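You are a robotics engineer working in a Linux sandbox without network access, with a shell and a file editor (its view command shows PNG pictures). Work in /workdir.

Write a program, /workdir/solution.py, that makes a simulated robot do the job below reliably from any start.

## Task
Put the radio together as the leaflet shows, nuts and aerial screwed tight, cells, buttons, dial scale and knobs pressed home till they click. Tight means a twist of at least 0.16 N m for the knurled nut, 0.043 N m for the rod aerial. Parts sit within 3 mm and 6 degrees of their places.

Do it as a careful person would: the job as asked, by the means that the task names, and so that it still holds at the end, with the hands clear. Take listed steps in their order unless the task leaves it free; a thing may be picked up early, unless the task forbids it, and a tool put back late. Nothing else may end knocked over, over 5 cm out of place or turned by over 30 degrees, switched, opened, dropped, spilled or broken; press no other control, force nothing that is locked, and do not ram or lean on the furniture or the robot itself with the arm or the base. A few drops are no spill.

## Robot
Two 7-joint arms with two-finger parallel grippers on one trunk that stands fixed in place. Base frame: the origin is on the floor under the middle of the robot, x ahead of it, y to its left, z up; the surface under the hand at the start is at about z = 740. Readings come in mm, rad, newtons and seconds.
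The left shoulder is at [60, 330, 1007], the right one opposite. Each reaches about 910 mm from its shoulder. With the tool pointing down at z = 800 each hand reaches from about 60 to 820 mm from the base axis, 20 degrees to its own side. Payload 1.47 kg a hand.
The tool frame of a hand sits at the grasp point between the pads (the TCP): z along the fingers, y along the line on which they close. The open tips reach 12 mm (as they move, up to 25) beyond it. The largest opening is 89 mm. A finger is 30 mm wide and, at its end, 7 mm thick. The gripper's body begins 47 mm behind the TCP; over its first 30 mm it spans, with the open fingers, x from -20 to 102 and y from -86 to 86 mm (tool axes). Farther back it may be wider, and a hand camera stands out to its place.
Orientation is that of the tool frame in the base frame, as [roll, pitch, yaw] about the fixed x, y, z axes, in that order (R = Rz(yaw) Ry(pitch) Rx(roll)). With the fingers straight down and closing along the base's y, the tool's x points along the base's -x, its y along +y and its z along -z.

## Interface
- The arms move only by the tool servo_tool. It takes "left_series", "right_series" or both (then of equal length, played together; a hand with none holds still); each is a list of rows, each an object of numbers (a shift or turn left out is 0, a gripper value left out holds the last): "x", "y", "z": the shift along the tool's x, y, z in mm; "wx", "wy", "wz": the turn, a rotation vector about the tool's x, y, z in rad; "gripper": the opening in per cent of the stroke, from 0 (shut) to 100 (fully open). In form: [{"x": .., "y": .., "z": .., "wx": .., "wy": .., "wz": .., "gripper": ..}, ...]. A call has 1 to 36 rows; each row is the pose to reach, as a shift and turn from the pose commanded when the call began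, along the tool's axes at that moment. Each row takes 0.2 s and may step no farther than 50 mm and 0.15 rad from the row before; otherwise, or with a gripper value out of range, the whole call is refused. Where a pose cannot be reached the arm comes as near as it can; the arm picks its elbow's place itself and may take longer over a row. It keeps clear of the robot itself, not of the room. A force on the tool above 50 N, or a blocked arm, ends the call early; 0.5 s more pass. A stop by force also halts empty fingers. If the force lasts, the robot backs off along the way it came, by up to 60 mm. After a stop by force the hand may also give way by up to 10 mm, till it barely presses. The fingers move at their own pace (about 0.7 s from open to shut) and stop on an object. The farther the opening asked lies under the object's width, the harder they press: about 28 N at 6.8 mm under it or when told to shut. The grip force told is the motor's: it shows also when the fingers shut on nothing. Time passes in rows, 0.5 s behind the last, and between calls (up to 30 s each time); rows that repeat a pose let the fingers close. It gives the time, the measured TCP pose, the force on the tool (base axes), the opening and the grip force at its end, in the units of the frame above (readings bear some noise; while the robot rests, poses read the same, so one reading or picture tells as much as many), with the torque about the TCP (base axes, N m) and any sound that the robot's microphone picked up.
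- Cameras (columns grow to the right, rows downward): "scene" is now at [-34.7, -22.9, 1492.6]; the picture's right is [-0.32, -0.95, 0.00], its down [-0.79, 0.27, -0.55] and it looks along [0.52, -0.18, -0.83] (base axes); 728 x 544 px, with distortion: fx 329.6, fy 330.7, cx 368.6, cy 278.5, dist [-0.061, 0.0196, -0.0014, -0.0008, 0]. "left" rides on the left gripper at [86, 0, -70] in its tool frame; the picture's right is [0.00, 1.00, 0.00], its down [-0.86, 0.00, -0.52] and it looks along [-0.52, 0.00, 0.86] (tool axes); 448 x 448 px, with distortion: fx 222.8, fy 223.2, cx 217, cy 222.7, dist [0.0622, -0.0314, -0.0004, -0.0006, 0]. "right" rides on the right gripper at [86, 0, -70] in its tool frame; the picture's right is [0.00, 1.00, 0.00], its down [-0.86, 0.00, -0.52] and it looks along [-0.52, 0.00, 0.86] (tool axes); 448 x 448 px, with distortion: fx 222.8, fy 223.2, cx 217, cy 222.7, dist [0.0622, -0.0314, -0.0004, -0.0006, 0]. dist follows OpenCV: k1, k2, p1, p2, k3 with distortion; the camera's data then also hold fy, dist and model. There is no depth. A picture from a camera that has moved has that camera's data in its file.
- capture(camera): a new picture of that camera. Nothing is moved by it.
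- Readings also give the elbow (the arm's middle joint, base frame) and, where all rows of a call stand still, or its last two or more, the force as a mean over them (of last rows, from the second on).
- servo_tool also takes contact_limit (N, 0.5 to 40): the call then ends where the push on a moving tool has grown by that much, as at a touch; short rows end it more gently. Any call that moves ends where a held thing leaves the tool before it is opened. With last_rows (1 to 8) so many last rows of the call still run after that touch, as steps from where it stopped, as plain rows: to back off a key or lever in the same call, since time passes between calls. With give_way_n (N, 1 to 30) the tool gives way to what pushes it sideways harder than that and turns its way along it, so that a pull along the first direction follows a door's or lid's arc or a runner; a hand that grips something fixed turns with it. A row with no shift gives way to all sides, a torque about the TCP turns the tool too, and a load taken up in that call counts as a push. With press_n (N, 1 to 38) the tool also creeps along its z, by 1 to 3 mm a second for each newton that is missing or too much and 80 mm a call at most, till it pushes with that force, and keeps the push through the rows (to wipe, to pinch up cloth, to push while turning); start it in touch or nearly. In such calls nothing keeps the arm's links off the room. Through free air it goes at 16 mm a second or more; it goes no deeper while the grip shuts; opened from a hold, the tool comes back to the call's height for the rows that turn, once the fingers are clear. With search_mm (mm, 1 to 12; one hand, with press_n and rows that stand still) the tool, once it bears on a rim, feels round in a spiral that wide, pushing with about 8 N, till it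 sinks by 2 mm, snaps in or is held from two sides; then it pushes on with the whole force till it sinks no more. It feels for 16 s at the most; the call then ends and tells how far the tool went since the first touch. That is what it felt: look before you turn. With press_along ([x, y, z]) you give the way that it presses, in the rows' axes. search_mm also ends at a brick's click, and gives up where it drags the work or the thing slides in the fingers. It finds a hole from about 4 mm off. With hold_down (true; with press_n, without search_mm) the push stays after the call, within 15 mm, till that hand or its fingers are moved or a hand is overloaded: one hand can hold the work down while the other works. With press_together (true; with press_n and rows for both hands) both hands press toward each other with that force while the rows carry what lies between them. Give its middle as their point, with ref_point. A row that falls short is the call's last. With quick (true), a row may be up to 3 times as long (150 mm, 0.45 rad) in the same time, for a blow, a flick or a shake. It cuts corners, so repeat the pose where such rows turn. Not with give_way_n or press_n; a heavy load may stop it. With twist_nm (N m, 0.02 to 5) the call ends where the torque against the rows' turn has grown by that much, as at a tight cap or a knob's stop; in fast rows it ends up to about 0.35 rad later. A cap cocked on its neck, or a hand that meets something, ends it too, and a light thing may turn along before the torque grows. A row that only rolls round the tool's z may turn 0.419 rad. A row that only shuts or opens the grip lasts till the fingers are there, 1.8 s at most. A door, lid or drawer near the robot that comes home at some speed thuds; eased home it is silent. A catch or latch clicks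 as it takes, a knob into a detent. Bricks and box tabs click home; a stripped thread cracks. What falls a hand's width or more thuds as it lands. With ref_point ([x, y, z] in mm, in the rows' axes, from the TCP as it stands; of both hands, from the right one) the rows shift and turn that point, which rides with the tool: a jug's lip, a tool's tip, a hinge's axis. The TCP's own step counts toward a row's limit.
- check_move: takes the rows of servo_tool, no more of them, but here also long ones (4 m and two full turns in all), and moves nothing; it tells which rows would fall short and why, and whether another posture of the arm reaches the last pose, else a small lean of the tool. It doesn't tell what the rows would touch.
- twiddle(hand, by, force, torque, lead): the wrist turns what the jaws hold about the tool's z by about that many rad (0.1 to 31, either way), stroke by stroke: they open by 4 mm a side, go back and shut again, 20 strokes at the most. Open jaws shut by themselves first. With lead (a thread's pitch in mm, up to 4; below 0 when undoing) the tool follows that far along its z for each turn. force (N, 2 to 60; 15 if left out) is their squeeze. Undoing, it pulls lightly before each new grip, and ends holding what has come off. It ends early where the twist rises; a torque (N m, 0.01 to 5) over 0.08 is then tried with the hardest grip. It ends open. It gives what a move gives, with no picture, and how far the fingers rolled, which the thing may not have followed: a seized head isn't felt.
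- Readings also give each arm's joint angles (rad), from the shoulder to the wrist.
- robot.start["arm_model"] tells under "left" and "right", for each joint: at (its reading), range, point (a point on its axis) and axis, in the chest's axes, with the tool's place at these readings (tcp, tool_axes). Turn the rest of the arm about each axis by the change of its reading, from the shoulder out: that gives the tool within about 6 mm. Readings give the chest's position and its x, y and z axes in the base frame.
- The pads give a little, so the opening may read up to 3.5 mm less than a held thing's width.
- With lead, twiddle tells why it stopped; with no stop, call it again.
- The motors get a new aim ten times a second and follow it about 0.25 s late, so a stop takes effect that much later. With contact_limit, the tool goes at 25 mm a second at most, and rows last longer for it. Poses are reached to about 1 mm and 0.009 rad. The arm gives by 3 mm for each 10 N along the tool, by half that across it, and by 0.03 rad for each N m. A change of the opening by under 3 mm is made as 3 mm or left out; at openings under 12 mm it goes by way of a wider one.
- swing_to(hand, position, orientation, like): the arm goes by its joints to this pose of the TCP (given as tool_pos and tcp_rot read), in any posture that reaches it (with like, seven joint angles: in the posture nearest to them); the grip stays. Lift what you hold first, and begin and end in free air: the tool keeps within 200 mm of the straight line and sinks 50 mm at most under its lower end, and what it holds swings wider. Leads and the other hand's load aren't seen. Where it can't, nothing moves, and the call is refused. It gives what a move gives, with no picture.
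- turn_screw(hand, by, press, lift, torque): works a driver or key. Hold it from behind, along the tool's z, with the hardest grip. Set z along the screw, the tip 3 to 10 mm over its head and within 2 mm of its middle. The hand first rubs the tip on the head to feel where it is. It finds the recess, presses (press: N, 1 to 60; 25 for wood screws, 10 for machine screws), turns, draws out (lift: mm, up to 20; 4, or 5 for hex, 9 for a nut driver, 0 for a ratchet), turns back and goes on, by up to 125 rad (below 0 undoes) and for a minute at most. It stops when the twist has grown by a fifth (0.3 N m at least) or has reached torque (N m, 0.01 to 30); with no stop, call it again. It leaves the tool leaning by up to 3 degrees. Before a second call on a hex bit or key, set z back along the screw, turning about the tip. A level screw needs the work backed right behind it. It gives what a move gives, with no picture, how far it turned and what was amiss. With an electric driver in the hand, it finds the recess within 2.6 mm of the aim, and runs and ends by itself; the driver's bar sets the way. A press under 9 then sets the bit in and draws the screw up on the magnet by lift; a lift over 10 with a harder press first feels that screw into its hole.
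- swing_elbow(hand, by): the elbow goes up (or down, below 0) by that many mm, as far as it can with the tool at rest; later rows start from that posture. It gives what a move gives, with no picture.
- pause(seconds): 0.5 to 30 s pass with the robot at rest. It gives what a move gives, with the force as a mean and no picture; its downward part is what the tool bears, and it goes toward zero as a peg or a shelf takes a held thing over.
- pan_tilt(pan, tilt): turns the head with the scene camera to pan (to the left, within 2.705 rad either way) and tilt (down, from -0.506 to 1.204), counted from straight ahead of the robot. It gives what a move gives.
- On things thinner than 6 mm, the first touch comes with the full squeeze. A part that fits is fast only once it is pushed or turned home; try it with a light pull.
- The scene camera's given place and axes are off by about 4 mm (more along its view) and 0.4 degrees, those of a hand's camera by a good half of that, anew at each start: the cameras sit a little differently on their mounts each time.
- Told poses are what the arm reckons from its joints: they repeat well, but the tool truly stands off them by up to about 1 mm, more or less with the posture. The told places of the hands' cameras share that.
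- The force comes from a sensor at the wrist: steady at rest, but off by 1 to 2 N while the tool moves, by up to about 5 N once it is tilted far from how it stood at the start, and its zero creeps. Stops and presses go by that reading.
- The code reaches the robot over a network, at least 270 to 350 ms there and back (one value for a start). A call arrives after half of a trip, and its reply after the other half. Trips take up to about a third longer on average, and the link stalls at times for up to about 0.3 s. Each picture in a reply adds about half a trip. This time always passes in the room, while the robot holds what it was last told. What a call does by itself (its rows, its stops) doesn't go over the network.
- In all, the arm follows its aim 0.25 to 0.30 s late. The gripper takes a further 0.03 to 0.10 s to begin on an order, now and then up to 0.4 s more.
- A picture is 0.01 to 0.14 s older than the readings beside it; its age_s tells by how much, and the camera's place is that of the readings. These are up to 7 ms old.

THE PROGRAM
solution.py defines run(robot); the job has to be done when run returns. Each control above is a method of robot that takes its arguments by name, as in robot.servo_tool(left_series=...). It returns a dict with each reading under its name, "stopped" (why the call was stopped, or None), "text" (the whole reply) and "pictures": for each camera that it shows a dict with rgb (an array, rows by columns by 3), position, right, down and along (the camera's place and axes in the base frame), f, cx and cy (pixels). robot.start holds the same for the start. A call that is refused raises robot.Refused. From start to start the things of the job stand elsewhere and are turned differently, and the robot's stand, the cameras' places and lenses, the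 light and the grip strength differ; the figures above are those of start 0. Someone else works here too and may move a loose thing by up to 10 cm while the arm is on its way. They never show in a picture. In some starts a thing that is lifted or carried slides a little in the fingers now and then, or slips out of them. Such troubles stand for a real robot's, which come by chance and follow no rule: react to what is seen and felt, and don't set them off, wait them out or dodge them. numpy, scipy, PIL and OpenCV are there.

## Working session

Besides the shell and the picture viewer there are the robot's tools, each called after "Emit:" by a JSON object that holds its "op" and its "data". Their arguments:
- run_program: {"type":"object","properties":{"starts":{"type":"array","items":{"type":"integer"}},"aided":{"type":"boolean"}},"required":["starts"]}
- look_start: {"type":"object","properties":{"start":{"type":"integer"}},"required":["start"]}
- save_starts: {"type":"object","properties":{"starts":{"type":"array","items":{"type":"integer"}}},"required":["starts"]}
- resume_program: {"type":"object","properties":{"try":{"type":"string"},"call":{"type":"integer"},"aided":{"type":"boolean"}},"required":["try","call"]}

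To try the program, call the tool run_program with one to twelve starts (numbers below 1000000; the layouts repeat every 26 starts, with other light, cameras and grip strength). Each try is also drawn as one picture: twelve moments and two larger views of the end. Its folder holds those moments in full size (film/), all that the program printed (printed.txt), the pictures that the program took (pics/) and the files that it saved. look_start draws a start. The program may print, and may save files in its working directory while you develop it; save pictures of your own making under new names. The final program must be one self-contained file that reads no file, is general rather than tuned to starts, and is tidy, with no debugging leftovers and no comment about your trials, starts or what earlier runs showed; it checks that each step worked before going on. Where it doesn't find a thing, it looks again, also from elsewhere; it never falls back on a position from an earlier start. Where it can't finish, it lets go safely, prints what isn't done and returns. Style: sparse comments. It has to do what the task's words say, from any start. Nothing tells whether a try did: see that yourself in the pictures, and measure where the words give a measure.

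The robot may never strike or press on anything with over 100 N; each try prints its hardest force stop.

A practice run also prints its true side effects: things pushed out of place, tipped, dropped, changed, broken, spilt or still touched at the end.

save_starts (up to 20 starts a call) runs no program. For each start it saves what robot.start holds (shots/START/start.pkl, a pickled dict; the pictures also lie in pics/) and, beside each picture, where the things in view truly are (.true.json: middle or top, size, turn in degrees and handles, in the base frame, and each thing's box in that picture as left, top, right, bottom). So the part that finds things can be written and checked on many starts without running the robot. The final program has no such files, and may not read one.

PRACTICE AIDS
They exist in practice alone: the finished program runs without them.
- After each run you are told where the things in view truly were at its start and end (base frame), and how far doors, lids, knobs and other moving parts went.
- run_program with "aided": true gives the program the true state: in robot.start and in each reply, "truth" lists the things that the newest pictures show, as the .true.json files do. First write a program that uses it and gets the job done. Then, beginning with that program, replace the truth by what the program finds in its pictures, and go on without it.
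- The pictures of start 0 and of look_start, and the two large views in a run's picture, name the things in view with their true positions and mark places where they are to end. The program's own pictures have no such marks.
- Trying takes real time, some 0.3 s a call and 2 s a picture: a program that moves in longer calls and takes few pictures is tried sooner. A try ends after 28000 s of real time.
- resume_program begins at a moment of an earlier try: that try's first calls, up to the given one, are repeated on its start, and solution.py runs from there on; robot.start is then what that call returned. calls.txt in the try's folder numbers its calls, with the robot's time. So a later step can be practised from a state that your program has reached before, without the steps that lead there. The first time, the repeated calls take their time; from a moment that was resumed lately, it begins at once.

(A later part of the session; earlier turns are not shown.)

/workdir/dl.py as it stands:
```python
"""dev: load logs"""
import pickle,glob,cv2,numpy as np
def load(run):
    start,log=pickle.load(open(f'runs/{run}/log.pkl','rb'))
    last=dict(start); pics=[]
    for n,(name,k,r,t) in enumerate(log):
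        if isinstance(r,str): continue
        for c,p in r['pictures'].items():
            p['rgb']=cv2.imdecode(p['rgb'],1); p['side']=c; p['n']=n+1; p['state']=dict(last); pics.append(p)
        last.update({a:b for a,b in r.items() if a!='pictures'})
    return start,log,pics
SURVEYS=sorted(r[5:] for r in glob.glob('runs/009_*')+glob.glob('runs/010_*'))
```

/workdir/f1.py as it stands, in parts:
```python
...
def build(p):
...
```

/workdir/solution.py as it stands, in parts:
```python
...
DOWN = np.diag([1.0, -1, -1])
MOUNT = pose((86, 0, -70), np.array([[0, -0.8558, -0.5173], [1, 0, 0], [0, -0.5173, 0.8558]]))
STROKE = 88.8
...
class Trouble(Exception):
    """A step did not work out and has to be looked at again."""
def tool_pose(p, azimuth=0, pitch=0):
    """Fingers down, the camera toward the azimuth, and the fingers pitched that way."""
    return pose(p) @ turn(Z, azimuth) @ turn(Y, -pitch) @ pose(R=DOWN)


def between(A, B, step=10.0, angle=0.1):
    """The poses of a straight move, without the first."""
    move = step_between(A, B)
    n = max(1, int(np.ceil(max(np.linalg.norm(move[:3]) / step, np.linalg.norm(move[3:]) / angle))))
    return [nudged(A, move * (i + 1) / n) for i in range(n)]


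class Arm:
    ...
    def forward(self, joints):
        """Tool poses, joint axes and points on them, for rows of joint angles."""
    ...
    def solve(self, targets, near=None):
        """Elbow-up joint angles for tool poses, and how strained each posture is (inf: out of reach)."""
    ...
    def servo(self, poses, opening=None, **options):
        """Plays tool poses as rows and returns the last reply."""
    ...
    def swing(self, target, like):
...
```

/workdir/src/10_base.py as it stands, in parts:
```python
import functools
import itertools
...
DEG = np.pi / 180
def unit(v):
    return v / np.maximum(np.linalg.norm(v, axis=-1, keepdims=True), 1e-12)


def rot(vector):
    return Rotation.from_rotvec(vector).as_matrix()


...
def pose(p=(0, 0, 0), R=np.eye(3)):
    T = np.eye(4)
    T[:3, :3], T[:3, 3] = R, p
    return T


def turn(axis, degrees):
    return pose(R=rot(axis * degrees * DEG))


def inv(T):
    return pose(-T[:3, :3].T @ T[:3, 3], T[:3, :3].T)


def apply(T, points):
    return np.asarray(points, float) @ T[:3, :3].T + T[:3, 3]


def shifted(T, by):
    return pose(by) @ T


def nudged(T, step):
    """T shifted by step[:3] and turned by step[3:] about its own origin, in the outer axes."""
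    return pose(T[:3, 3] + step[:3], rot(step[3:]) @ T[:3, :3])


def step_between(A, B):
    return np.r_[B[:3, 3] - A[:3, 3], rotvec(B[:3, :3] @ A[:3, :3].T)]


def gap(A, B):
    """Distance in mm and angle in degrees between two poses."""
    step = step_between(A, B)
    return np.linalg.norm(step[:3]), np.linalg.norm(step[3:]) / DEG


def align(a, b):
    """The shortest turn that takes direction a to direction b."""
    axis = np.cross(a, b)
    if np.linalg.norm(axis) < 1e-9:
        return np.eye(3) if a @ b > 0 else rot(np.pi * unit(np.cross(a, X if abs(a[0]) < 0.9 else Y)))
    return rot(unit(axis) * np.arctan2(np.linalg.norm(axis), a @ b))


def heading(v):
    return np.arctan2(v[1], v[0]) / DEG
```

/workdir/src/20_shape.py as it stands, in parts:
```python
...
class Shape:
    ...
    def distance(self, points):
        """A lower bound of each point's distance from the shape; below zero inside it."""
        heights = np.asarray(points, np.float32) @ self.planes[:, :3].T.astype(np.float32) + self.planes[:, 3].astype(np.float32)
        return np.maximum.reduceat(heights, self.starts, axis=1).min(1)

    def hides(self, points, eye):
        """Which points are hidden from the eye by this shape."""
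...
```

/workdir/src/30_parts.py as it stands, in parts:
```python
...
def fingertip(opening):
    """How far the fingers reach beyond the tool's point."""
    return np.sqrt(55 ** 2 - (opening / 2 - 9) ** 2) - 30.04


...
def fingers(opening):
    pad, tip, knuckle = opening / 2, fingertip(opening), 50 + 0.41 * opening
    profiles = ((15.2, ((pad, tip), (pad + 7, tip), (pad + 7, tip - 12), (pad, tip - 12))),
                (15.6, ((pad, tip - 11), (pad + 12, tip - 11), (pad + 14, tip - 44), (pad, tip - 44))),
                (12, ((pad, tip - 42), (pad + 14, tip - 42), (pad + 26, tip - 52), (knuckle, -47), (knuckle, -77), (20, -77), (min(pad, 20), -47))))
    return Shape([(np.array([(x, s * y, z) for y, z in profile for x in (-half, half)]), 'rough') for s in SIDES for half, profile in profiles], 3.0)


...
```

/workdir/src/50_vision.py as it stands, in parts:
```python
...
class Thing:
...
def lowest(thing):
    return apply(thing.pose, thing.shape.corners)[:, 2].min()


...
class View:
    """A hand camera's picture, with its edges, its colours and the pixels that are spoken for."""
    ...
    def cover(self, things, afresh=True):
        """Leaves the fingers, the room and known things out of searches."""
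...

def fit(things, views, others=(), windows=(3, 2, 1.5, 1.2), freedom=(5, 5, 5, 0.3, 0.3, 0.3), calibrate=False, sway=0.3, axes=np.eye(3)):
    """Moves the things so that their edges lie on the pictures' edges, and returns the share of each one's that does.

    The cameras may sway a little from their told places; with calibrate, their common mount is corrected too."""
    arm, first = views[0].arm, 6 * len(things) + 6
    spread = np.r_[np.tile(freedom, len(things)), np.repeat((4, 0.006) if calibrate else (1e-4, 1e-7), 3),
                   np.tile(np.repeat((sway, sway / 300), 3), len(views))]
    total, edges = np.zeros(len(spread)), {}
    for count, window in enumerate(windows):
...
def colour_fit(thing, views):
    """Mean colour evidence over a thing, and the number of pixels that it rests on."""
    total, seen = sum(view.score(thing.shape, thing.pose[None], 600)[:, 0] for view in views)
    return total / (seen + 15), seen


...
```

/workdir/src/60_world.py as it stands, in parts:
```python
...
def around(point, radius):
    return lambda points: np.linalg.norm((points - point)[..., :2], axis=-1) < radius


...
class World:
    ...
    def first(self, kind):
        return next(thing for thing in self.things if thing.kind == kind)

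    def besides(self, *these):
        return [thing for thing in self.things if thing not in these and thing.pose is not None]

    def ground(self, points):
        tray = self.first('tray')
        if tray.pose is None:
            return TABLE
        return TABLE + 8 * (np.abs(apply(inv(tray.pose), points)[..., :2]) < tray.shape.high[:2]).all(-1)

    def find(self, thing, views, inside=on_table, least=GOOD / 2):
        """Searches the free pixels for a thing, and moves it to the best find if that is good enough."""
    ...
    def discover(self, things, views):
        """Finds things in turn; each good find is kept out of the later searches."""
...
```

```bash
cd /workdir && cat > src/70_hand.py <<'E'
# ---------------------------------------------------------------- hands

Hold = collections.namedtuple('Hold', 'cost hand tool part width opening')


def upward(tool):
    """The way out of a grip that is closest to straight up."""
    return unit(Z - tool[:3, 1] * tool[2, 1])


class Hand(Arm):
    """An arm that knows the table: it keeps clear of things, looks at them and carries them."""

    def __init__(self, robot, side, world):
        self.world, self.held, self.grip, self.held_width, self.other = world, None, None, 0, None
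        super().__init__(robot, side)
        self.park = tool_pose((300, 430, 1060), 20) if side == 'left' else tool_pose((330, -640, 1060), -30)

    def read(self, reply):
        super().read(reply)
        if self.held:
            self.held.pose = self.tool @ self.grip
        return reply

    def body(self):
        return [Thing('hand', self.tool, shape) for shape in (fingers(round(max(self.width, 0))), WRIST)]

    def surroundings(self, *without):
        return self.world.besides(self.held, *without) + self.other.body()

    def clearance(self, poses, opening=None, ignore=(), limit=30.0):
        shapes = fingers(round(max(self.width, 0) if opening is None else opening)), WRIST
        points = [shape.face for shape in shapes] + [shape.corners for shape in shapes]
        if self.held and opening is None:
            points += [apply(self.grip, self.held.shape.face[:800]), apply(self.grip, self.held.shape.corners)]
        points, things = np.concatenate(points).astype(np.float32), self.surroundings(*ignore)
        for T in poses:
            limit = self.world.clearance(apply(T, points), things, limit)
            if limit < -1:
                break
        return limit

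    def check(self, reply):
        """Raises where a free move was stopped or the load is gone."""
        if self.held and (self.width < self.held_width - max(1.0, min(4, self.held_width / 2)) or 'left the' in str(reply['stopped'])):
            kind, self.held = self.held.kind, None
            raise Trouble(f'the {kind} slipped out of the {self.side} hand')
        if reply['stopped']:
            raise Trouble(f'the {self.side} hand was stopped: {reply["stopped"]}')

    def glide(self, *targets, step=30, opening=None):
        poses = [T for A, B in zip((self.aim, *targets), targets) for T in between(A, B, step, 0.12)]
        self.check(self.servo(poses, opening))

    def open_to(self, opening):
        if abs(self.width - opening) > 1.5:
            self.servo([self.aim], opening)

    def posture(self, target):
        """Joint angles for a pose, near the present ones where that strains the arm no more than need be."""
        (fresh, fresh_strain), (near, near_strain) = self.solve(target), self.solve(target, self.joints)
        if np.isinf(min(fresh_strain[0], near_strain[0])):
            raise Trouble(f'the {self.side} hand cannot reach {target[:3, 3].round()}')
        return near[0] if near_strain[0] < fresh_strain[0] + 0.5 else fresh[0]

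    def raised(self, T, joints, height):
        """The pose lifted to a height and drawn in as far as reach asks, with its joint angles."""
        if T[2, 3] >= height:
            return T, joints
        inward = unit((self.shoulder - T[:3, 3]) * (1, 1, 0))
        poses = [shifted(T, Z * (height - T[2, 3]) + inward * d) for d in (0, 15, 30, 50, 80, 120)]
        angles, strain = self.solve(poses, joints)
        best = np.argmin(strain + 0.1 * np.arange(len(poses)))
        return poses[best], angles[best]

    def go(self, target):
        """Moves to a pose in free air, over whatever stands in the way."""
        goal = self.posture(target)
        if not self.other.held and np.linalg.norm(self.other.tool[:3, 3] - target[:3, 3]) < 500 and target is not self.park:
            self.other.rest()
        margin = min(12, self.clearance([self.tool, target]) - 1.5)
        if np.abs(goal - self.joints).max() < 0.5 and self.clearance(between(self.tool, target)) > margin:
            return self.glide(target)
        for height in range(810, 1100, 30):
            (A, start), (B, end) = self.raised(self.tool, self.joints, height), self.raised(target, goal, height)
            angles = np.linspace(start, end, 3 + int(np.abs(end - start).max() * 5 + gap(A, B)[0] / 25))
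            path = self.forward(angles)[0]
            if self.clearance(path) > 22 and self.clearance(between(self.tool, A, 15) + between(B, target, 15)) > margin:
                break
        if A is not self.tool:
            self.glide(A, step=40)
        if np.linalg.norm(path[len(path) // 2, :3, 3] - (A + B)[:3, 3] / 2) > 110:
            self.check(self.swing(path[len(path) // 2], angles[len(path) // 2]))
        self.check(self.swing(B, end))
        if B is not target:
            self.glide(target)

    def rest(self):
        if gap(self.tool, self.park)[0] > 20:
            self.go(self.park)

    def look(self, target=None):
        if target is not None:
            self.go(target)
        view = View(self, self.robot.capture(camera=self.side)['pictures'][self.side])
        self.tool = view.tool
        if self.held:
            self.held.pose = self.tool @ self.grip
        return view

    def viewpoints(self, point, distance, pitches=(0, 25, 50), azimuths=range(0, 360, 30), ignore=()):
        """Reachable poses with the point in the clear half of the picture, the handiest first, each with its line of sight."""
        poses = [tool_pose(point, a, p) @ pose(-MOUNT[:3, 3] - distance * unit(np.array([-0.38, 0, 1]))) for p in pitches for a in azimuths]
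        angles, strain = self.solve(poses)
        cost = strain + 0.08 * np.abs(angles - self.joints).max(1)
        for k in np.argsort(cost)[:np.isfinite(cost).sum()]:
            eye = (poses[k] @ MOUNT)[:3, 3]
            blocked = any(thing.shape.hides(apply(inv(thing.pose), [point]), apply(inv(thing.pose), eye))[0] for thing in self.world.besides(*ignore))
            if not blocked and self.clearance([poses[k]]) > 15:
                yield poses[k], unit(eye - point)

    def best_hold(self, offers, near=None):
        """The best of (cost, tool pose, part pose, width) that is in reach and has room for the fingers, or None."""
        if not offers:
            return None
        angles, strain = self.solve([offer[1] for offer in offers])
        costs = strain + [offer[0] + (0 if near is None else min(gap(near, offer[1])[1], 40) / 50) for offer in offers]
        best, least = None, np.inf
        for k in np.argsort(costs)[:80]:
            if costs[k] >= least:
                break
            _, tool, part, width = offers[k]
            for play in (18, 10, 6):
                opening = min(width + play, STROKE)
                way = [shifted(tool, upward(tool) * d) for d in (6, 18, 40)]
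                room = min(self.clearance(way, opening, limit=3), 2.5 * self.clearance([tool], opening, limit=3))
                cost = costs[k] + (18 - play) / 12 + (3 - room) / 2
                if room > 0.5 and cost < least and np.isfinite(self.solve(way[-1], angles[k])[1][0]):
                    best, least = Hold(cost, self, tool, part, width, opening), cost
                if room > 2.5:
                    break
        return best

    def touch(self, target, force, step=5.0):
        """Moves slowly in a straight line till a touch; returns how far short of the target it ended."""
        way = unit(target[:3, 3] - self.aim[:3, 3])
        self.servo(between(self.aim, target, step), contact_limit=force)
        return (target[:3, 3] - self.tool[:3, 3]) @ way

    def close_on(self, thing, hold):
        """Shuts the fingers, which centre and square the part between them."""
        self.servo([self.aim] * 2, 0)
        if not -3.5 < self.width - hold.width < 2.5:
            raise Trouble(f'the fingers found {self.width} mm, not the {thing.kind}')
        grip = inv(hold.tool) @ hold.part
        miss = step_between(np.eye(4), inv(self.tool) @ hold.tool) * (1, 0, 1, 0, 1, 0)
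        self.held, self.grip, self.held_width = thing, nudged(np.eye(4), miss) @ grip, self.width
        thing.pose = self.tool @ self.grip

    def let_go(self, opening):
        self.held = None
        self.servo([self.aim] * 2, opening)


E
cat > src/80_steps.py <<'E'
# ---------------------------------------------------------------- the leaflet

def spins(axis, count):
    return [turn(axis, 360 * k / count) for k in range(count)]


def holding(tip, width, azimuths=(0, 180), pitches=(0,)):
    """Tool poses in a part's frame that put the fingertips at a point."""
    return [tool_pose(tip, a, p) @ pose((0, 0, -fingertip(width))) for a in azimuths for p in pitches]


SYMMETRY = {'transformer': spins(Z, 2), 'handle': spins(Z, 2), 'speaker': spins(Z, 4), 'cell': spins(X, 36),
            'rod': [A @ B for A in spins(Z, 2) for B in spins(X, 36)], **{kind: spins(Z, 24) for kind in ROUND}}
DIAMETERS = {'red button': 16, 'yellow button': 16, 'blue button': 16, 'volume knob': 21.6, 'tuning knob': 28}

# Where a part can be pinched to move it about: the middle, the closing axis, the width and how deep the tips may go.
PINCHES = {
    'transformer': [((0, 0, 13), Y, 13, 7), ((0, 0, 13), X, 24, 7)],
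    'speaker': [((0, 0, 17.5), turn(Z, a)[:3, 0], 26.2, 4) for a in (0, 22, 45, 67)],
    'cell': [((0, 0, 0), Y, 25.2, 7)], 'rod': [((0, 0, 0), Y, 12.8, 5)],
    'cabinet': [((x, s * 44.15, 80), Y, 3.7, 10) for s in SIDES for x in (0, -30, 30)] + [((s * 87.15, 0, 78), X, 3.7, 12) for s in SIDES],
    'panel': [((0, -28, 15.5), Y, 23.3, 5), ((0, -28, 15.5), X, 73.3, 5)], 'handle': [((0, 0, 34), Y, 15.6, 7)],
    'nut': [((0, 0, 8.5), Y, 22, 5)], 'dial scale': [((0, 0, 2), X, 68, 4), ((0, 0, 2), Y, 18, 4)], 'aerial': [((0, 0, 62), Y, 9, 10)],
    **{kind: [((0, 0, 7), Y, width, 5.5)] for kind, width in DIAMETERS.items()}}


class Step:
    """A part's place on the chassis or the panel, how it is held on the way there and how it is made fast.

    The part first meets the radio at the height 'entry' over its seat; the hand lets go 'short' of the seat."""

    def __init__(self, kind, base, seat, width, holds, entry, finish='set', short=0, turns=(np.eye(4),), play=5):
        self.kind, self.base, self.seat, self.width, self.holds = kind, base, seat, width, holds
        self.entry, self.finish, self.short, self.turns, self.play = entry, finish, short, turns, play
        self.thing = None


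def leaflet_steps():
    speaker = pose((-38, -35.5, 40)) @ turn(X, -90)
    cap = lambda kind, x, y, z, entry: Step(kind, 'panel', pose((x, y, z)), DIAMETERS[kind], holding((0, 3 * np.sign(y), 5), DIAMETERS[kind], (90, 270)), entry, 'press', 3, play=3.5)
    return [
        Step('transformer', 'chassis', pose((-42, 1, 11)), 13, holding((-4, 0, 14.5), 13), 4, play=4),
        Step('speaker', 'chassis', speaker, 58, [inv(speaker) @ T for T in holding((-38, -34, 46), 58, (90, 270))], 31),
        Step('amplifier', 'chassis', pose((38, -3, 11)), 1.6, holding((0, 0, 54), 1.6), 26.5, play=7),
        Step('tuner', 'chassis', pose((40, -28, 11)), 1.6, holding((0, 0, 44), 1.6), 26.5, play=6),
        *(Step('cell', 'chassis', pose((x, 25, 23.6)), 25.2, holding((-x / 10, 0, -3), 25.2), 51, 'press', 10, [turn(X, -14)], 4) for x in CELL_XS),
        Step('rod', 'chassis', pose((0, 25, 56.6)), 12.8, holding((0, 0, -4), 12.8), 9),
        Step('cabinet', 'chassis', pose((0, 0, 6)), 3.7, [T for s in SIDES for T in holding((0, s * 44.15, 72), 3.7, pitches=(0, 15))], 107),
        Step('panel', 'chassis', pose((0, 0, 88.8)), 23.3, holding((0, -28, 10.7), 23.3), 19),
        Step('handle', 'panel', pose((0, 0, 9.2)), 15.6, holding((0, 0, 28), 15.6), 15),
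        *(Step('nut', 'panel', pose((x, 0, 12.9)), 22, holding((0, 0, 5.5), 22, (0,)), 11.3, 'screw', 9, spins(Z, 12)) for x in STUD_XS),
        *(cap(kind, x, 29, 9.7, 6.8) for kind, x in zip(CAPS, STEM_XS)),
        Step('dial scale', 'panel', pose((0, -28, 18)), 68, holding((0, 0, 1), 68, (90, 270)), 2, 'press', 1),
        cap('volume knob', -60, -28, 10, 10), cap('tuning knob', 60, -28, 10, 10),
        Step('aerial', 'panel', pose((44, 29, 10)), 9, holding((0, 0, 50), 9, (0,)), 9, 'screw', 7, spins(Z, 12))]


def leaning(tool):
    """Degrees by which a tool's fingers are off the plumb line."""
    return np.arccos(np.clip(-tool[2, 2], -1, 1)) / DEG


def ways_down(thing, grip):
    """Turns about the closing axis with which a held part can be set down, best upright, each with its cost."""
    pitch, ways = np.arctan2(inv(grip)[2, 0], -inv(grip)[2, 2]) / DEG, []
    level = pose(R=align(inv(grip)[:3, 1], unit(inv(grip)[:3, 1] * (1, 1, 0))))
    corners = np.r_[apply(inv(grip), box(-15.2, 15.2, -9, 9, 20, 24.5))]
    for rest, extra in ((0, 0), (90, 6), (-90, 6), (180, 12)):
        for lean in (0, -10, 10, -20, 20):
            if -30 <= (pitch + rest + lean + 180) % 360 - 180 <= 55:
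                T = level @ pose(R=rot(inv(grip)[:3, 1] * (rest + lean) * DEG))
                drop = max(0, apply(T, thing.shape.corners)[:, 2].min() - apply(T, corners)[:, 2].min() + 0.5)
                ways.append((extra + abs(lean) / 12 + drop / 3, T, drop))
    return sorted(ways, key=lambda way: way[0])


def loose_offers(thing):
    """Ways to pick a part up as it lies, with the fingers' low corner just over the ground."""
    offers, floor = [], lowest(thing) + 1.4
    for S, (middle, axis, width, depth), sign in itertools.product(SYMMETRY.get(thing.kind, [np.eye(4)]), PINCHES[thing.kind], SIDES):
        part = thing.pose @ S
        middle, y = apply(part, middle), sign * part[:3, :3] @ axis
        if abs(y[2]) > (0.05 if thing.kind in ROLLERS and abs(part[2, 0]) < 0.5 else 0.45) or sign < 0 and thing.kind in (*ROUND, 'cell'):
            continue
        down = unit(y * y[2] - Z)
        for pitch in np.array([0, 20, 35, 50]) * DEG:
            R = np.c_[np.cross(y, down), y, down] @ rot(Y * pitch)
            height = middle[2] - floor - abs(y[2]) * (width / 2 + 7)
            inside = min(depth, height / (np.cos(pitch) + np.sin(pitch)))
            aside = max(0, 15.2 - (height - inside * np.cos(pitch)) / np.sin(pitch)) if pitch else 0
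            tool = pose(middle, R) @ pose((aside, 0, inside - fingertip(width)))
            ways = ways_down(thing, inv(tool) @ part)
            if inside > 0.5 and ways:
                lever = np.linalg.norm((middle - thing.middle)[:2])
                offers.append((ways[0][0] + pitch + 3 * abs(y[2]) + max(0, 4 - inside) / 2 + lever / 25, tool, part, width))
    return offers


E
cat > src/90_job.py <<'E'
# ---------------------------------------------------------------- the job

SURVEY = {'right': [((460, -160, 990), 0), ((530, -160, 970), 31), ((680, -400, 970), 31), ((460, -400, 990), 0), ((460, -640, 990), 0), ((550, -640, 970), 31)],
          'left': [((460, 200, 990), 0), ((570, 200, 970), 31), ((680, -20, 970), 31), ((460, -20, 990), 0)]}
HEIGHTS = {'chassis': TABLE, 'panel': TABLE + 88.8}


class Job:
    def __init__(self, robot):
        self.robot, self.world, self.steps = robot, World(), leaflet_steps()
        self.left, self.right = Hand(robot, 'left', self.world), Hand(robot, 'right', self.world)
        self.left.other, self.right.other = self.right, self.left

    # ---- looking

    def overview(self):
        views = []
        for hand in (self.right, self.left):
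            views += [hand.look(tool_pose(point, 0, pitch)) for point, pitch in SURVEY[hand.side]]
        return views

    def survey(self):
        world = self.world
        views = self.overview()
        world.discover(world.things[:len(LARGE)], views)
        for hand in (self.left, self.right):
            fit(world.besides(world.first('tray')), [view for view in views if view.arm is hand], (), (4, 3, 2, 1.5, 1.2), (3, 3, 0.3, 0.002, 0.002, 0.03), True)
        for view in views:
            view.cover(world.besides())
        world.discover(world.things[len(LARGE):], views)

    def calibrate(self):
        """Finds how the right camera sits on its mount, from all round the chassis."""
        chassis, views, sights = self.world.first('chassis'), [], []
        for _ in range(4):
            options = self.right.viewpoints(chassis.middle - 30 * Z, 215, (0,), ignore=[chassis])
            target, sight = next(((T, s) for T, s in options if all(s @ other < 0.92 for other in sights)), (None, None))
            if target is not None:
                views.append(self.right.look(target))
                sights.append(sight)
        quality = fit([chassis], views, self.world.besides(chassis), (5, 4, 3, 2, 1.5, 1.5, 1.2, 1.2), (4, 4, 0.5, 0.002, 0.002, 0.03), True, 0.25)
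        print('calibrate', len(views), quality, step_between(np.eye(4), self.right.mount) * [1, 1, 1, 1e3, 1e3, 1e3], chassis.pose[:3, 3], heading(chassis.pose[:3, 0]))
        chassis.mounted = True

    def locate(self, thing, views, radius=40):
        """Whether the pictures show the thing within a radius of where it was."""
        for view in views:
            view.cover(self.world.besides(thing))
        before = thing.pose
        found = self.world.find(thing, views, around(thing.middle, radius + thing.shape.radius), GOOD)
        print('  locate', thing.kind, found, round(thing.quality, 2), thing.middle, 'moved', apply(thing.pose, thing.shape.middle) - apply(before, thing.shape.middle), 'tilt', round(leaning(thing.pose @ pose(R=DOWN)), 1))
        return found

    def hunt(self, thing):
        """Looks for a thing near where it was, then all over the table."""
        if thing.pose is not None:
            point = np.r_[thing.middle[:2], TABLE + 10]
            hand = self.right if point[1] < 0 else self.left
            views, sights = [], []
            for _ in range(3):
                options = hand.viewpoints(point, 260, ignore=[thing])
                target, sight = next(((T, s) for T, s in options if all(s @ other < 0.9 for other in sights)), (None, None))
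                if target is not None:
                    views.append(hand.look(target))
                    sights.append(sight)
                    if self.locate(thing, views, 150):
                        return
        views = self.overview()
        thing.pose = None
        for view in views:
            view.cover(self.world.besides())
        self.world.discover([thing], views)
        if thing.pose is None:
            raise Trouble(f'the {thing.kind} is nowhere to be seen')

    def sight_radio(self, step, views):
        """Fits the chassis or the panel, and moves all that is mounted along with it."""
        base = self.world.first(step.base)
        before, others = base.pose, self.world.besides(base)
        base.pose = pose((*before[:2, 3], HEIGHTS[step.base])) @ turn(Z, heading(before[:3, 0]))
        quality = fit([base], views, others, (5, 4, 3, 2, 1.5, 1.2), (3, 3, 1, 0.003, 0.003, 0.03), sway=0.05)[0]
        print('  radio', round(quality, 2), base.pose[:3, 3], round(heading(base.pose[:3, 0]), 2), step_between(before, base.pose) * [1, 1, 1, 1e3, 1e3, 1e3])
        for thing in others:
            if thing.mounted:
                thing.pose = base.pose @ inv(before) @ thing.pose

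    def sight_load(self, hand, view):
        """Measures how the part sits in the fingers."""
        thing = hand.held
        quality = fit([thing], [view], self.world.besides(thing), (5, 4, 3, 2, 1.5, 1.2), (2, 0.3, 0.7, 0.01, 0.04, 0.01), sway=0.02, axes=view.tool[:3, :3])[0]
        before, hand.grip = hand.grip, inv(view.tool) @ thing.pose
        M = pose(thing.shape.middle)
        print('  load', round(quality, 2), np.round(colour_fit(thing, [view]), 1), step_between(before @ M, hand.grip @ M) * [1, 1, 1, 1e3, 1e3, 1e3])

    # ---- picking up

    def seatings(self, step):
        """For each of a step's holds that the right hand can use at the radio: its cost and the best turn of the part."""
        base, options = self.world.first(step.base).pose, list(itertools.product(step.holds, step.turns))
        cost = sum(self.right.solve([base @ pose(Z * height) @ step.seat @ S @ hold for hold, S in options])[1] for height in (0, step.entry + 60)) / 2
        cost = cost.reshape(len(step.holds), -1)
        return [(row.min() + leaning(step.seat @ hold) / 15, hold, step.turns[row.argmin()]) for hold, row in zip(step.holds, cost) if np.isfinite(row.min())]

    def direct_offers(self, step, T, seatings):
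        parts = [T @ S for S in SYMMETRY.get(step.kind, [np.eye(4)])]
        return [(cost + leaning(part @ hold) / 15, part @ hold, part, step.width) for cost, hold, _ in seatings for part in parts if leaning(part @ hold) < 40]

    def grasp(self, thing, plan):
        """Takes the thing with the hold that the plan gives once it has been seen from close by; False if there is none."""
        hold = plan(None)
        for _ in range(4):
            if hold is None:
                return False
            hand, tool = hold.hand, hold.tool
            tips = apply(tool, Z * 24)
            over = max(40, ((apply(thing.pose, thing.shape.corners) - tips) @ upward(tool)).max() + 22)
            hover = shifted(tool, upward(tool) * over) @ pose((-5, 0, -8))
            asides = [hover @ pose(offset) for offset in ((-75, 0, -25), (-70, 0, -70), (0, 70, -40), (0, -70, -40), (-50, 0, -110), (0, 0, -60))]
            aside = next((T for T, strain in zip(asides, hand.solve(asides)[1]) if np.isfinite(strain) and hand.clearance([T]) > 12), hover)
            hand.open_to(max(hold.opening, 30))
            views = [hand.look(aside), hand.look(hover)]
            if not self.locate(thing, views):
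                if not self.locate(thing, views[1:], 120):
                    self.hunt(thing)
                hold = plan(None)
                continue
            hold = plan(tool)
            if hold and hold.hand is hand and gap(hold.tool, tool)[0] < 25 and gap(hold.tool, tool)[1] < 25:
                break
        else:
            raise Trouble(f'the {thing.kind} does not stay in sight')
        above = shifted(hold.tool, upward(hold.tool) * (over - 12))
        hand.glide(above, opening=hold.opening)
        try:
            if hand.touch(hold.tool, 5) > 2.5:
                raise Trouble(f'the fingers met something over the {thing.kind}')
            hand.close_on(thing, hold)
        except Trouble:
            hand.open_to(hold.opening)
            hand.glide(above)
            raise
        return True

    def lift(self, hand):
        up = upward(hand.aim)
        hand.glide(*(shifted(hand.aim, up * height) for height in (4, 12, 40)))

    def fetch(self, step):
        """Carries a part that cannot be taken as it lies to a free spot where it can."""
        thing = step.thing

        def plan(near):
            offers = loose_offers(thing)
            holds = [hand.best_hold(offers, near) for hand in (self.right, self.left)]
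            return min(filter(None, holds), key=lambda hold: hold.cost, default=None)

        if not self.grasp(thing, plan):
            raise Trouble(f'no hand can get at the {thing.kind}')
        hand = self.right if self.right.held else self.left
        self.lift(hand)
        self.set_down(hand, step)

    def free_spots(self, thing):
        spots = np.array([(x, y, TABLE) for x in range(270, 620, 30) for y in range(-780, 120, 30)], float)
        others = self.world.besides(thing)
        room = np.min([other.shape.distance(apply(inv(other.pose), spots + Z * max(5, lowest(other) + 3 - TABLE))) for other in others], axis=0)
        room = np.minimum(room, spots[:, 0] - 200) - thing.shape.radius
        cost = np.maximum(70 - room, 0) / 15 + np.linalg.norm(spots[:, :2] - (400, -150), axis=1) / 300
        return [(cost[k], spots[k]) for k in np.argsort(cost) if room[k] > 15]

    def set_down(self, hand, step):
        thing, seatings = hand.held, self.seatings(step)
        _, way, drop = ways_down(thing, hand.grip)[0]
        spots = self.free_spots(thing)[:40]
        way = shifted(way, -apply(way, thing.shape.middle) * (1, 1, 0) + Z * (drop - apply(way, thing.shape.corners)[:, 2].min()))
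        options = [(cost, pose(spot) @ yaw) for cost, spot in spots for yaw in spins(Z, 12)]
        costs = hand.solve([T @ way @ inv(hand.grip) for _, T in options])[1] + [cost for cost, _ in options]
        chosen = None
        for k in np.argsort(costs)[:min(40, np.isfinite(costs).sum())]:
            target = options[k][1] @ way @ inv(hand.grip)
            if hand.clearance([shifted(target, Z * height) for height in (8, 30)], hand.width + 16, limit=6) > 4:
                chosen = target if chosen is None else chosen
                if self.taker(step).best_hold(self.offers(step, options[k][1] @ pose(Z * -thing.shape.low[2]), seatings)):
                    chosen = target
                    break
        if chosen is None:
            raise Trouble(f'there is no room to put the {thing.kind} down')
        hand.go(shifted(chosen, Z * 30))
        hand.glide(shifted(chosen, Z * 10))
        hand.touch(shifted(chosen, -1.0 * Z), 2.5, 2)
        hand.let_go(hand.width + 16)
        hand.glide(shifted(hand.aim, Z * (thing.shape.radius + 25)))

    def taker(self, step):
        return self.left if step.kind == 'speaker' else self.right

    def offers(self, step, T, seatings):
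        """Holds on a part lying at T from which it gets to its seat without being put down."""
        if step.kind == 'speaker':
            return [(leaning(T @ hold) / 15, T @ hold, T, 26.2) for hold in holding((0, 0, 13.5), 26.2, (0, 90, 180, 270))]
        return self.direct_offers(step, T, seatings)

    def hand_over(self, step, seatings):
        """The left hand turns the part upright in the air, and the right one takes it from there."""
        left, right, thing = self.left, self.right, step.thing
        options = [(cost, pose((x, y, 930)) @ yaw @ pose(R=step.seat[:3, :3]) @ pose(-thing.shape.middle), hold, S)
                   for x, y in ((400, -120), (470, -120), (400, -220)) for yaw in spins(Z, 12) for cost, hold, _ in seatings for S in SYMMETRY.get(step.kind, [np.eye(4)])]
        givers, takers = [T @ S @ inv(left.grip) for _, T, _, S in options], [T @ hold for _, T, hold, _ in options]
        costs = left.solve(givers)[1] + right.solve(takers)[1] + [option[0] for option in options]
        for k in np.argsort(costs)[:np.isfinite(costs).sum()]:
            relative = inv(takers[k]) @ givers[k]
            points = apply(relative, np.r_[WRIST.face, fingers(round(left.width)).face])
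            if min(WRIST.distance(points).min(), fingers(round(step.width + 18)).distance(points).min()) > 6:
                break
        else:
            raise Trouble(f'the hands cannot pass the {thing.kind} between them')
        print('  meet', costs[k], givers[k][:3, 2], givers[k][:3, 0], takers[k][:3, 0])
        right.rest()
        left.go(givers[k])
        _, _, hold, S = options[k]
        thing.pose, left.grip = thing.pose @ inv(S), left.grip @ inv(S)
        right.open_to(step.width + 18)
        views = [right.look(thing.pose @ hold @ pose(offset)) for offset in ((-50, 0, -90), (0, 0, -45))]
        before = thing.pose
        quality = fit([thing], views, left.body(), (8, 6, 5, 4, 3, 2, 1.5, 1.2), (4, 4, 4, 0.05, 0.05, 0.05))[0]
        print('  passed', quality, step_between(before, thing.pose) * [1, 1, 1, 1e3, 1e3, 1e3])
        taken = Hold(0, right, thing.pose @ hold, thing.pose, step.width, step.width + 18)
        right.glide(taken.tool @ pose(-30 * Z))
        if right.touch(taken.tool, 5) > 2.5:
            raise Trouble(f'the right hand met something on the way to the {thing.kind}')
        right.close_on(thing, taken)
        left.let_go(left.width + 16)
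        left.glide(left.aim @ pose(-60 * Z))
        left.rest()
        thing.pose = right.tool @ right.grip

    def take(self, step):
        """Gets the step's part into the right hand."""
        thing, seatings = step.thing, self.seatings(step)
        if not seatings:
            raise Trouble(f'the place of the {thing.kind} is out of reach')
        hand = self.taker(step)
        for _ in range(4):
            if thing.pose is None:
                self.hunt(thing)
            if self.grasp(thing, lambda near: hand.best_hold(self.offers(step, thing.pose, seatings), near)):
                self.lift(hand)
                return self.hand_over(step, seatings) if hand is self.left else None
            self.fetch(step)
        raise Trouble(f'the {thing.kind} cannot be held as its place asks')

    # ---- putting in

    def place(self, step):
        hand, thing, base = self.right, step.thing, self.world.first(step.base)
        seats = [step.seat @ S for S in step.turns]
        seat = seats[np.argmin(hand.solve([base.pose @ T @ inv(hand.grip) for T in seats])[1])]

        def target(height):
            return base.pose @ pose(Z * height) @ seat @ inv(hand.grip)

        high = max(step.entry + 22, TABLE + 128 - apply(base.pose @ seat, thing.shape.corners)[:, 2].min())
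        for height in (high, step.entry + 4):
            if height == high:
                hand.go(target(high))
            else:
                hand.glide(target(high - 5))
                if hand.touch(target(height), 4) > 2:
                    raise Trouble(f'the {thing.kind} met something over its place')
            view = hand.look()
            self.sight_load(hand, view)
            self.sight_radio(step, [view])
        hand.glide(target(step.entry + 2))
        print('  at entry', step_between(target(step.entry + 2), hand.tool) @ np.kron(np.eye(2), base.pose[:3, :3]) * [1, 1, 1, 1e3, 1e3, 1e3])
        left = hand.touch(target(step.short - 1), 5, 2)
        print('  down', left - 1, step_between(target(step.short), hand.tool) @ np.kron(np.eye(2), base.pose[:3, :3]) * [1, 1, 1, 1e3, 1e3, 1e3], hand.force)
        if left > 2.5:
            hand.servo([hand.aim] * 2, press_n=10, search_mm=3, press_along=(-hand.tool[2, :3]).tolist())
            print('  searched', step_between(target(step.short), hand.tool) @ np.kron(np.eye(2), base.pose[:3, :3]) * [1, 1, 1, 1e3, 1e3, 1e3], hand.force)
        return seat

    def fit_part(self, step):
        hand, thing, base = self.right, step.thing, self.world.first(step.base)
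        if hand.held is not thing:
            self.take(step)
        seat = self.place(step)
        if step.finish == 'screw':
            self.screw(step)
        hand.let_go(step.width + step.play)
        thing.pose, thing.mounted = base.pose @ step.seat, True
        way = upward(hand.aim) if step.kind != 'cell' else Z
        hand.glide(shifted(hand.aim, way * 8), shifted(hand.aim, way * max(30, TABLE + 150 - hand.aim[2, 3])), step=20)
        if step.finish == 'press':
            self.press(step)
        self.inspect(step)

    def screw(self, step):
        for _ in range(3):
            self.right.call('twiddle', hand='right', by=30, lead=1.0, torque=0.2 if step.kind == 'nut' else 0.06)
        self.right.held = None

    def press(self, step):
        hand, thing, base = self.right, step.thing, self.world.first(step.base)
        hand.open_to(0)
        top = apply(step.seat, (0, 0, thing.shape.high[2]))
        spot = top * (0.9, 1, 1) if step.kind == 'cell' else top
        targets = [base.pose @ T for T in holding(spot, 0, (0, 90, 180, 270))]
        costs = [gap(T, hand.tool)[1] / 90 - min(hand.clearance([T], ignore=[thing]), 4) for T in targets] + hand.solve(targets)[1]
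        target = targets[np.argmin(costs)]
        hand.go(shifted(target, Z * max(25, TABLE + 150 - target[2, 3])))
        hand.touch(shifted(target, -2 * Z), 4)
        print('  pressing from', hand.tool[2, 3] - target[2, 3])
        for force in (15, 25, 35):
            reply = hand.servo([hand.aim] * 3, press_n=force)
            print('  pressed', force, hand.tool[2, 3] - target[2, 3], hand.force)
            if 'click' in reply['text']:
                break
        hand.glide(shifted(target, Z * max(25, TABLE + 150 - target[2, 3])))

    def inspect(self, step):
        thing, base = step.thing, self.world.first(step.base)
        view = self.right.look()
        self.sight_radio(step, [view])
        seen = Thing(thing.kind, thing.pose)
        quality = fit([seen], [view], self.world.besides(thing), (5, 4, 3, 2, 1.5, 1.2), (2, 2, 3, 0.05, 0.05, 0.05), sway=0.02)[0]
        print('  inspect', round(quality, 2), step_between(step.seat, inv(base.pose) @ seen.pose) * [1, 1, 1, 1e3, 1e3, 1e3])

    def do(self, step):
        print('STEP', step.kind)
        free = [thing for thing in self.world.things if thing.kind == step.kind and not thing.mounted]
        step.thing = min(free, key=lambda thing: np.inf if thing.pose is None else np.linalg.norm(thing.middle - self.world.first('chassis').middle))
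        self.fit_part(step)


def run(robot):
    job = Job(robot)
    job.survey()
    job.calibrate()
    for step in job.steps:
        job.do(step)
E
sed -i 's/^import functools/import collections\nimport functools/' src/10_base.py
cat > devlog.py <<'E'


# ================================================================ development harness
import pickle as _pickle, time as _time, traceback as _tb, base64 as _b64, zlib as _zlib
np.set_printoptions(precision=2, suppress=True, linewidth=200)
_say, _lines = print, []


def print(*a, **k):
    _lines.append(' '.join(str(x) for x in a))


_KNOWN = ('clock', 'left_', 'right_', 'chest ', 'head pan')


class _Log:
    def __init__(s, robot, start, n):
        s._r, s.start, s.Refused, s.log, s.n, s.last = robot, start, robot.Refused, [], n, dict(robot.start)

    def __getattr__(s, name):
        def call(**k):
            t = _time.time(); s.n += 1
            try:
                r = getattr(s._r, name)(**k)
            except s.Refused as e:
                s.log.append((name, k, 'refused: ' + str(e), 0, s.n)); print(f'    [{s.n}] {name} REFUSED {e}'); raise
            q = {a: b for a, b in r.items() if a != 'pictures'}
            things = [(th.kind, th.pose, th.mounted) for th in JOB.world.things] if name == 'capture' and JOB else None
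            q['pictures'] = {c: {**{a: (cv2.imencode('.png', b)[1] if a == 'rgb' else b) for a, b in p.items()}, 'things': things, 'mount': getattr(JOB, c).mount if JOB and c != 'scene' else None} for c, p in r.get('pictures', {}).items()}
            s.log.append((name, k, q, _time.time() - t, s.n))
            if name == 'capture':
                print(f'    [{s.n}] capture', k['camera'])
            else:
                s.last.update(q)
                side = k.get('hand') or ('left' if 'left_series' in k else 'right')
                rows = k.get(side + '_series', [])
                extra = ' | '.join(l for l in r['text'].split('\n') if not l.startswith(_KNOWN))
                opts = {a: b for a, b in k.items() if a not in ('left_series', 'right_series', 'hand', 'position', 'orientation', 'like', 'press_along')}
                print(f'    [{s.n}] {r["clock"]} {name[:5]} {side[0]} {len(rows) or ""}', opts or '', f'g{rows[0]["gripper"] * .888:.0f}' if rows and 'gripper' in rows[0] else '',
                      r[side + '_tool_pos'], 'F', r[side + '_force'], 'w', r[side + '_gripper_width'], extra)
            return r
        return call


def _state(job):
    things = job.world.things
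    return dict(n=LOG.n, things=[(t.kind, t.pose, t.mounted, t.quality) for t in things], steps=[s.thing and things.index(s.thing) for s in job.steps],
                hands={h.side: dict(mount=h.mount, cast=h.cast, eyes=h.eyes[-40:], aim=h.aim, grip=h.grip, held_width=h.held_width, held=h.held and things.index(h.held)) for h in (job.left, job.right)},
                last={a: b for a, b in LOG.last.items() if a not in ('pictures', 'truth')})


JOB, STATES, _init, _do, _place, _run = None, {}, Job.__init__, Job.do, Job.place, run


def _new_init(self, robot):
    global JOB
    _init(self, robot); JOB = self


class _Stop(BaseException):
    pass


def _new_do(self, step):
    k = self.steps.index(step)
    STATES[str(k)] = _state(self)
    if k >= UNTIL:
        raise _Stop
    print(f'=== {k} {step.kind} at call {LOG.n}')
    return _do(self, step)


def _new_place(self, step):
    STATES[f'{self.steps.index(step)}h'] = _state(self)
    return _place(self, step)


Job.__init__, Job.do, Job.place = _new_init, _new_do, _new_place


def run(robot):
    global LOG
    t = _time.time(); c = _time.process_time()
    saved = RESUME and _pickle.loads(_zlib.decompress(_b64.b64decode(RESUME)))
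    LOG = _Log(robot, {**saved['start'], **saved['last']} if saved else robot.start, saved['n'] if saved else 0)
    try:
        if saved:
            LOG.last = dict(LOG.start); LOG.start = saved['start']
            job = Job(LOG); things = job.world.things
            for th, (_, T, m, q) in zip(things, saved['things']):
                th.pose, th.mounted, th.quality = T, m, q
            for s, k in zip(job.steps, saved['steps']):
                s.thing = None if k is None else things[k]
            for h in (job.left, job.right):
                h.__dict__.update(saved['hands'][h.side]); h.held = None if h.held is None else things[h.held]; h.read(saved['last'])
            if 'experiment' in globals():
                experiment(job)
            else:
                for step in job.steps[saved['step']:]:
                    job.do(step)
        else:
            _run(LOG)
    except _Stop:
        pass
    except Exception:
        print(_tb.format_exc()); _say(_tb.format_exc()[-300:])
    finally:
        open('dev.txt', 'w').write('\n'.join(_lines) + '\n')
        _say('real', round(_time.time() - t), 'cpu', round(_time.process_time() - c), 'calls', LOG.n, 'in calls', round(sum(l[3] for l in LOG.log)))
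        _pickle.dump(({a: b for a, b in LOG.start.items() if a != 'pictures'}, LOG.log), open('log.pkl', 'wb'))
        _pickle.dump(({a: b for a, b in LOG.start.items() if a != 'pictures'}, STATES), open('states.pkl', 'wb'))
E
cat > build.py <<'E'
"""build.py final | build.py [until] [run state] [experiment file]"""
import sys,glob,pickle,zlib,base64
src=''.join(open(f).read() for f in sorted(glob.glob('src/*.py')))
a=sys.argv[1:]
if a[:1]!=['final']:
    resume=None
    if len(a)>2:
        run=glob.glob(f'runs/{a[1]}*')[0]
        start,states=pickle.load(open(run+'/states.pkl','rb')); s=dict(states[a[2]],start=start,step=int(a[2].rstrip('h')))
        resume=base64.b64encode(zlib.compress(pickle.dumps(s))).decode(); print('resume',run,'call',s['n'])
    src+=f'\n\nUNTIL = {a[0] if a else 99}\nRESUME = {resume!r}\n'+open('devlog.py').read()+(open(a[3]).read() if len(a)>3 else '')
open('solution.py','w').write(src); compile(src,'solution.py','exec')
E
python3 - <<'E'
s=open('/workdir/dl.py').read()
s=s.replace("for n,(name,k,r,t) in enumerate(log):","for n,(name,k,r,t,*m) in enumerate(log):\n        n=m[0]-1 if m else n").replace("open(f'runs/{run}/log.pkl','rb')","open(glob.glob(f'runs/{run}*')[0]+'/log.pkl','rb')")
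open('/workdir/dl.py','w').write(s)
E
python3 build.py 1
```

```text
(no output)
```

Emit:
{"op": "run_program", "data": {"starts": [0]}}

```text
start 0: the program ran to its end; ended at 173 s after 90 calls; force stops 0; side effects: none; picture: runs/011_start0/film.png
truly, at the start (base frame, mm): radio chassis middle [556.0, -286.0, 796.0], turned -90.0 degrees; transformer middle [701.0, 112.0, 755.0], turned -24.0 degrees; square speaker middle [278.0, -59.0, 750.0], turned -140.0 degrees; amplifier board middle [654.0, -13.0, 783.0], turned -90.0 degrees; tuner board middle [655.0, -89.0, 778.0], turned -90.0 degrees; ferrite rod middle [534.0, 65.0, 754.0], turned -90.0 degrees; radio cabinet middle [683.0, -544.0, 784.0], turned -123.0 degrees; control panel middle [489.0, -553.0, 750.0], turned 86.0 degrees; carrying handle middle [645.0, -295.0, 758.0], turned -90.0 degrees; radio cell middle [759.0, 71.0, 753.0], turned 39.0 degrees; radio cell middle [374.0, 96.0, 753.0], turned 59.0 degrees; radio cell middle [620.0, 113.0, 761.0], turned -40.0 degrees; knurled nut middle [711.0, -270.0, 746.0], turned 161.0 degrees; knurled nut middle [405.0, -104.0, 746.0], turned 156.0 degrees; red band button middle [602.0, -67.0, 754.0], turned -171.0 degrees; yellow band button middle [708.0, -129.0, 746.0], turned -19.0 degrees
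truly, at the end (base frame, mm): radio chassis middle [556.0, -286.0, 796.0], turned -90.0 degrees; transformer middle [361.0, -210.0, 751.0], turned -60.0 degrees; square speaker middle [278.0, -59.0, 750.0], turned -140.0 degrees; ferrite rod middle [534.0, 65.0, 754.0], turned -90.0 degrees; radio cabinet middle [683.0, -544.0, 784.0], turned -123.0 degrees; control panel middle [489.0, -553.0, 750.0], turned 86.0 degrees; radio cell middle [374.0, 96.0, 753.0], turned 59.0 degrees; knurled nut middle [711.0, -270.0, 746.0], turned 161.0 degrees; knurled nut middle [405.0, -104.0, 746.0], turned 156.0 degrees; blue band button middle [460.0, -216.0, 746.0], turned -106.0 degrees; volume knob middle [458.0, -291.0, 748.0], turned 166.0 degrees; tuning knob middle [494.0, 176.0, 748.0], turned -134.0 degrees; radio parts board middle [570.0, -27.0, 757.0], turned -90.0 degrees
rt(step)
    ~~~~~~~~~~~~~^^^^^^
  File "solution.py", line 1385, in fit_part
    self.take(step)
    ~~~~~~~~~^^^^^^
  File "solution.py", line 1350, in take
    raise Trouble(f'the {thing.kind} cannot be held as its place asks')
<run_path>.Trouble: the transformer cannot be held as its place asks

real 164 cpu 33 calls 90 in calls 131
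```

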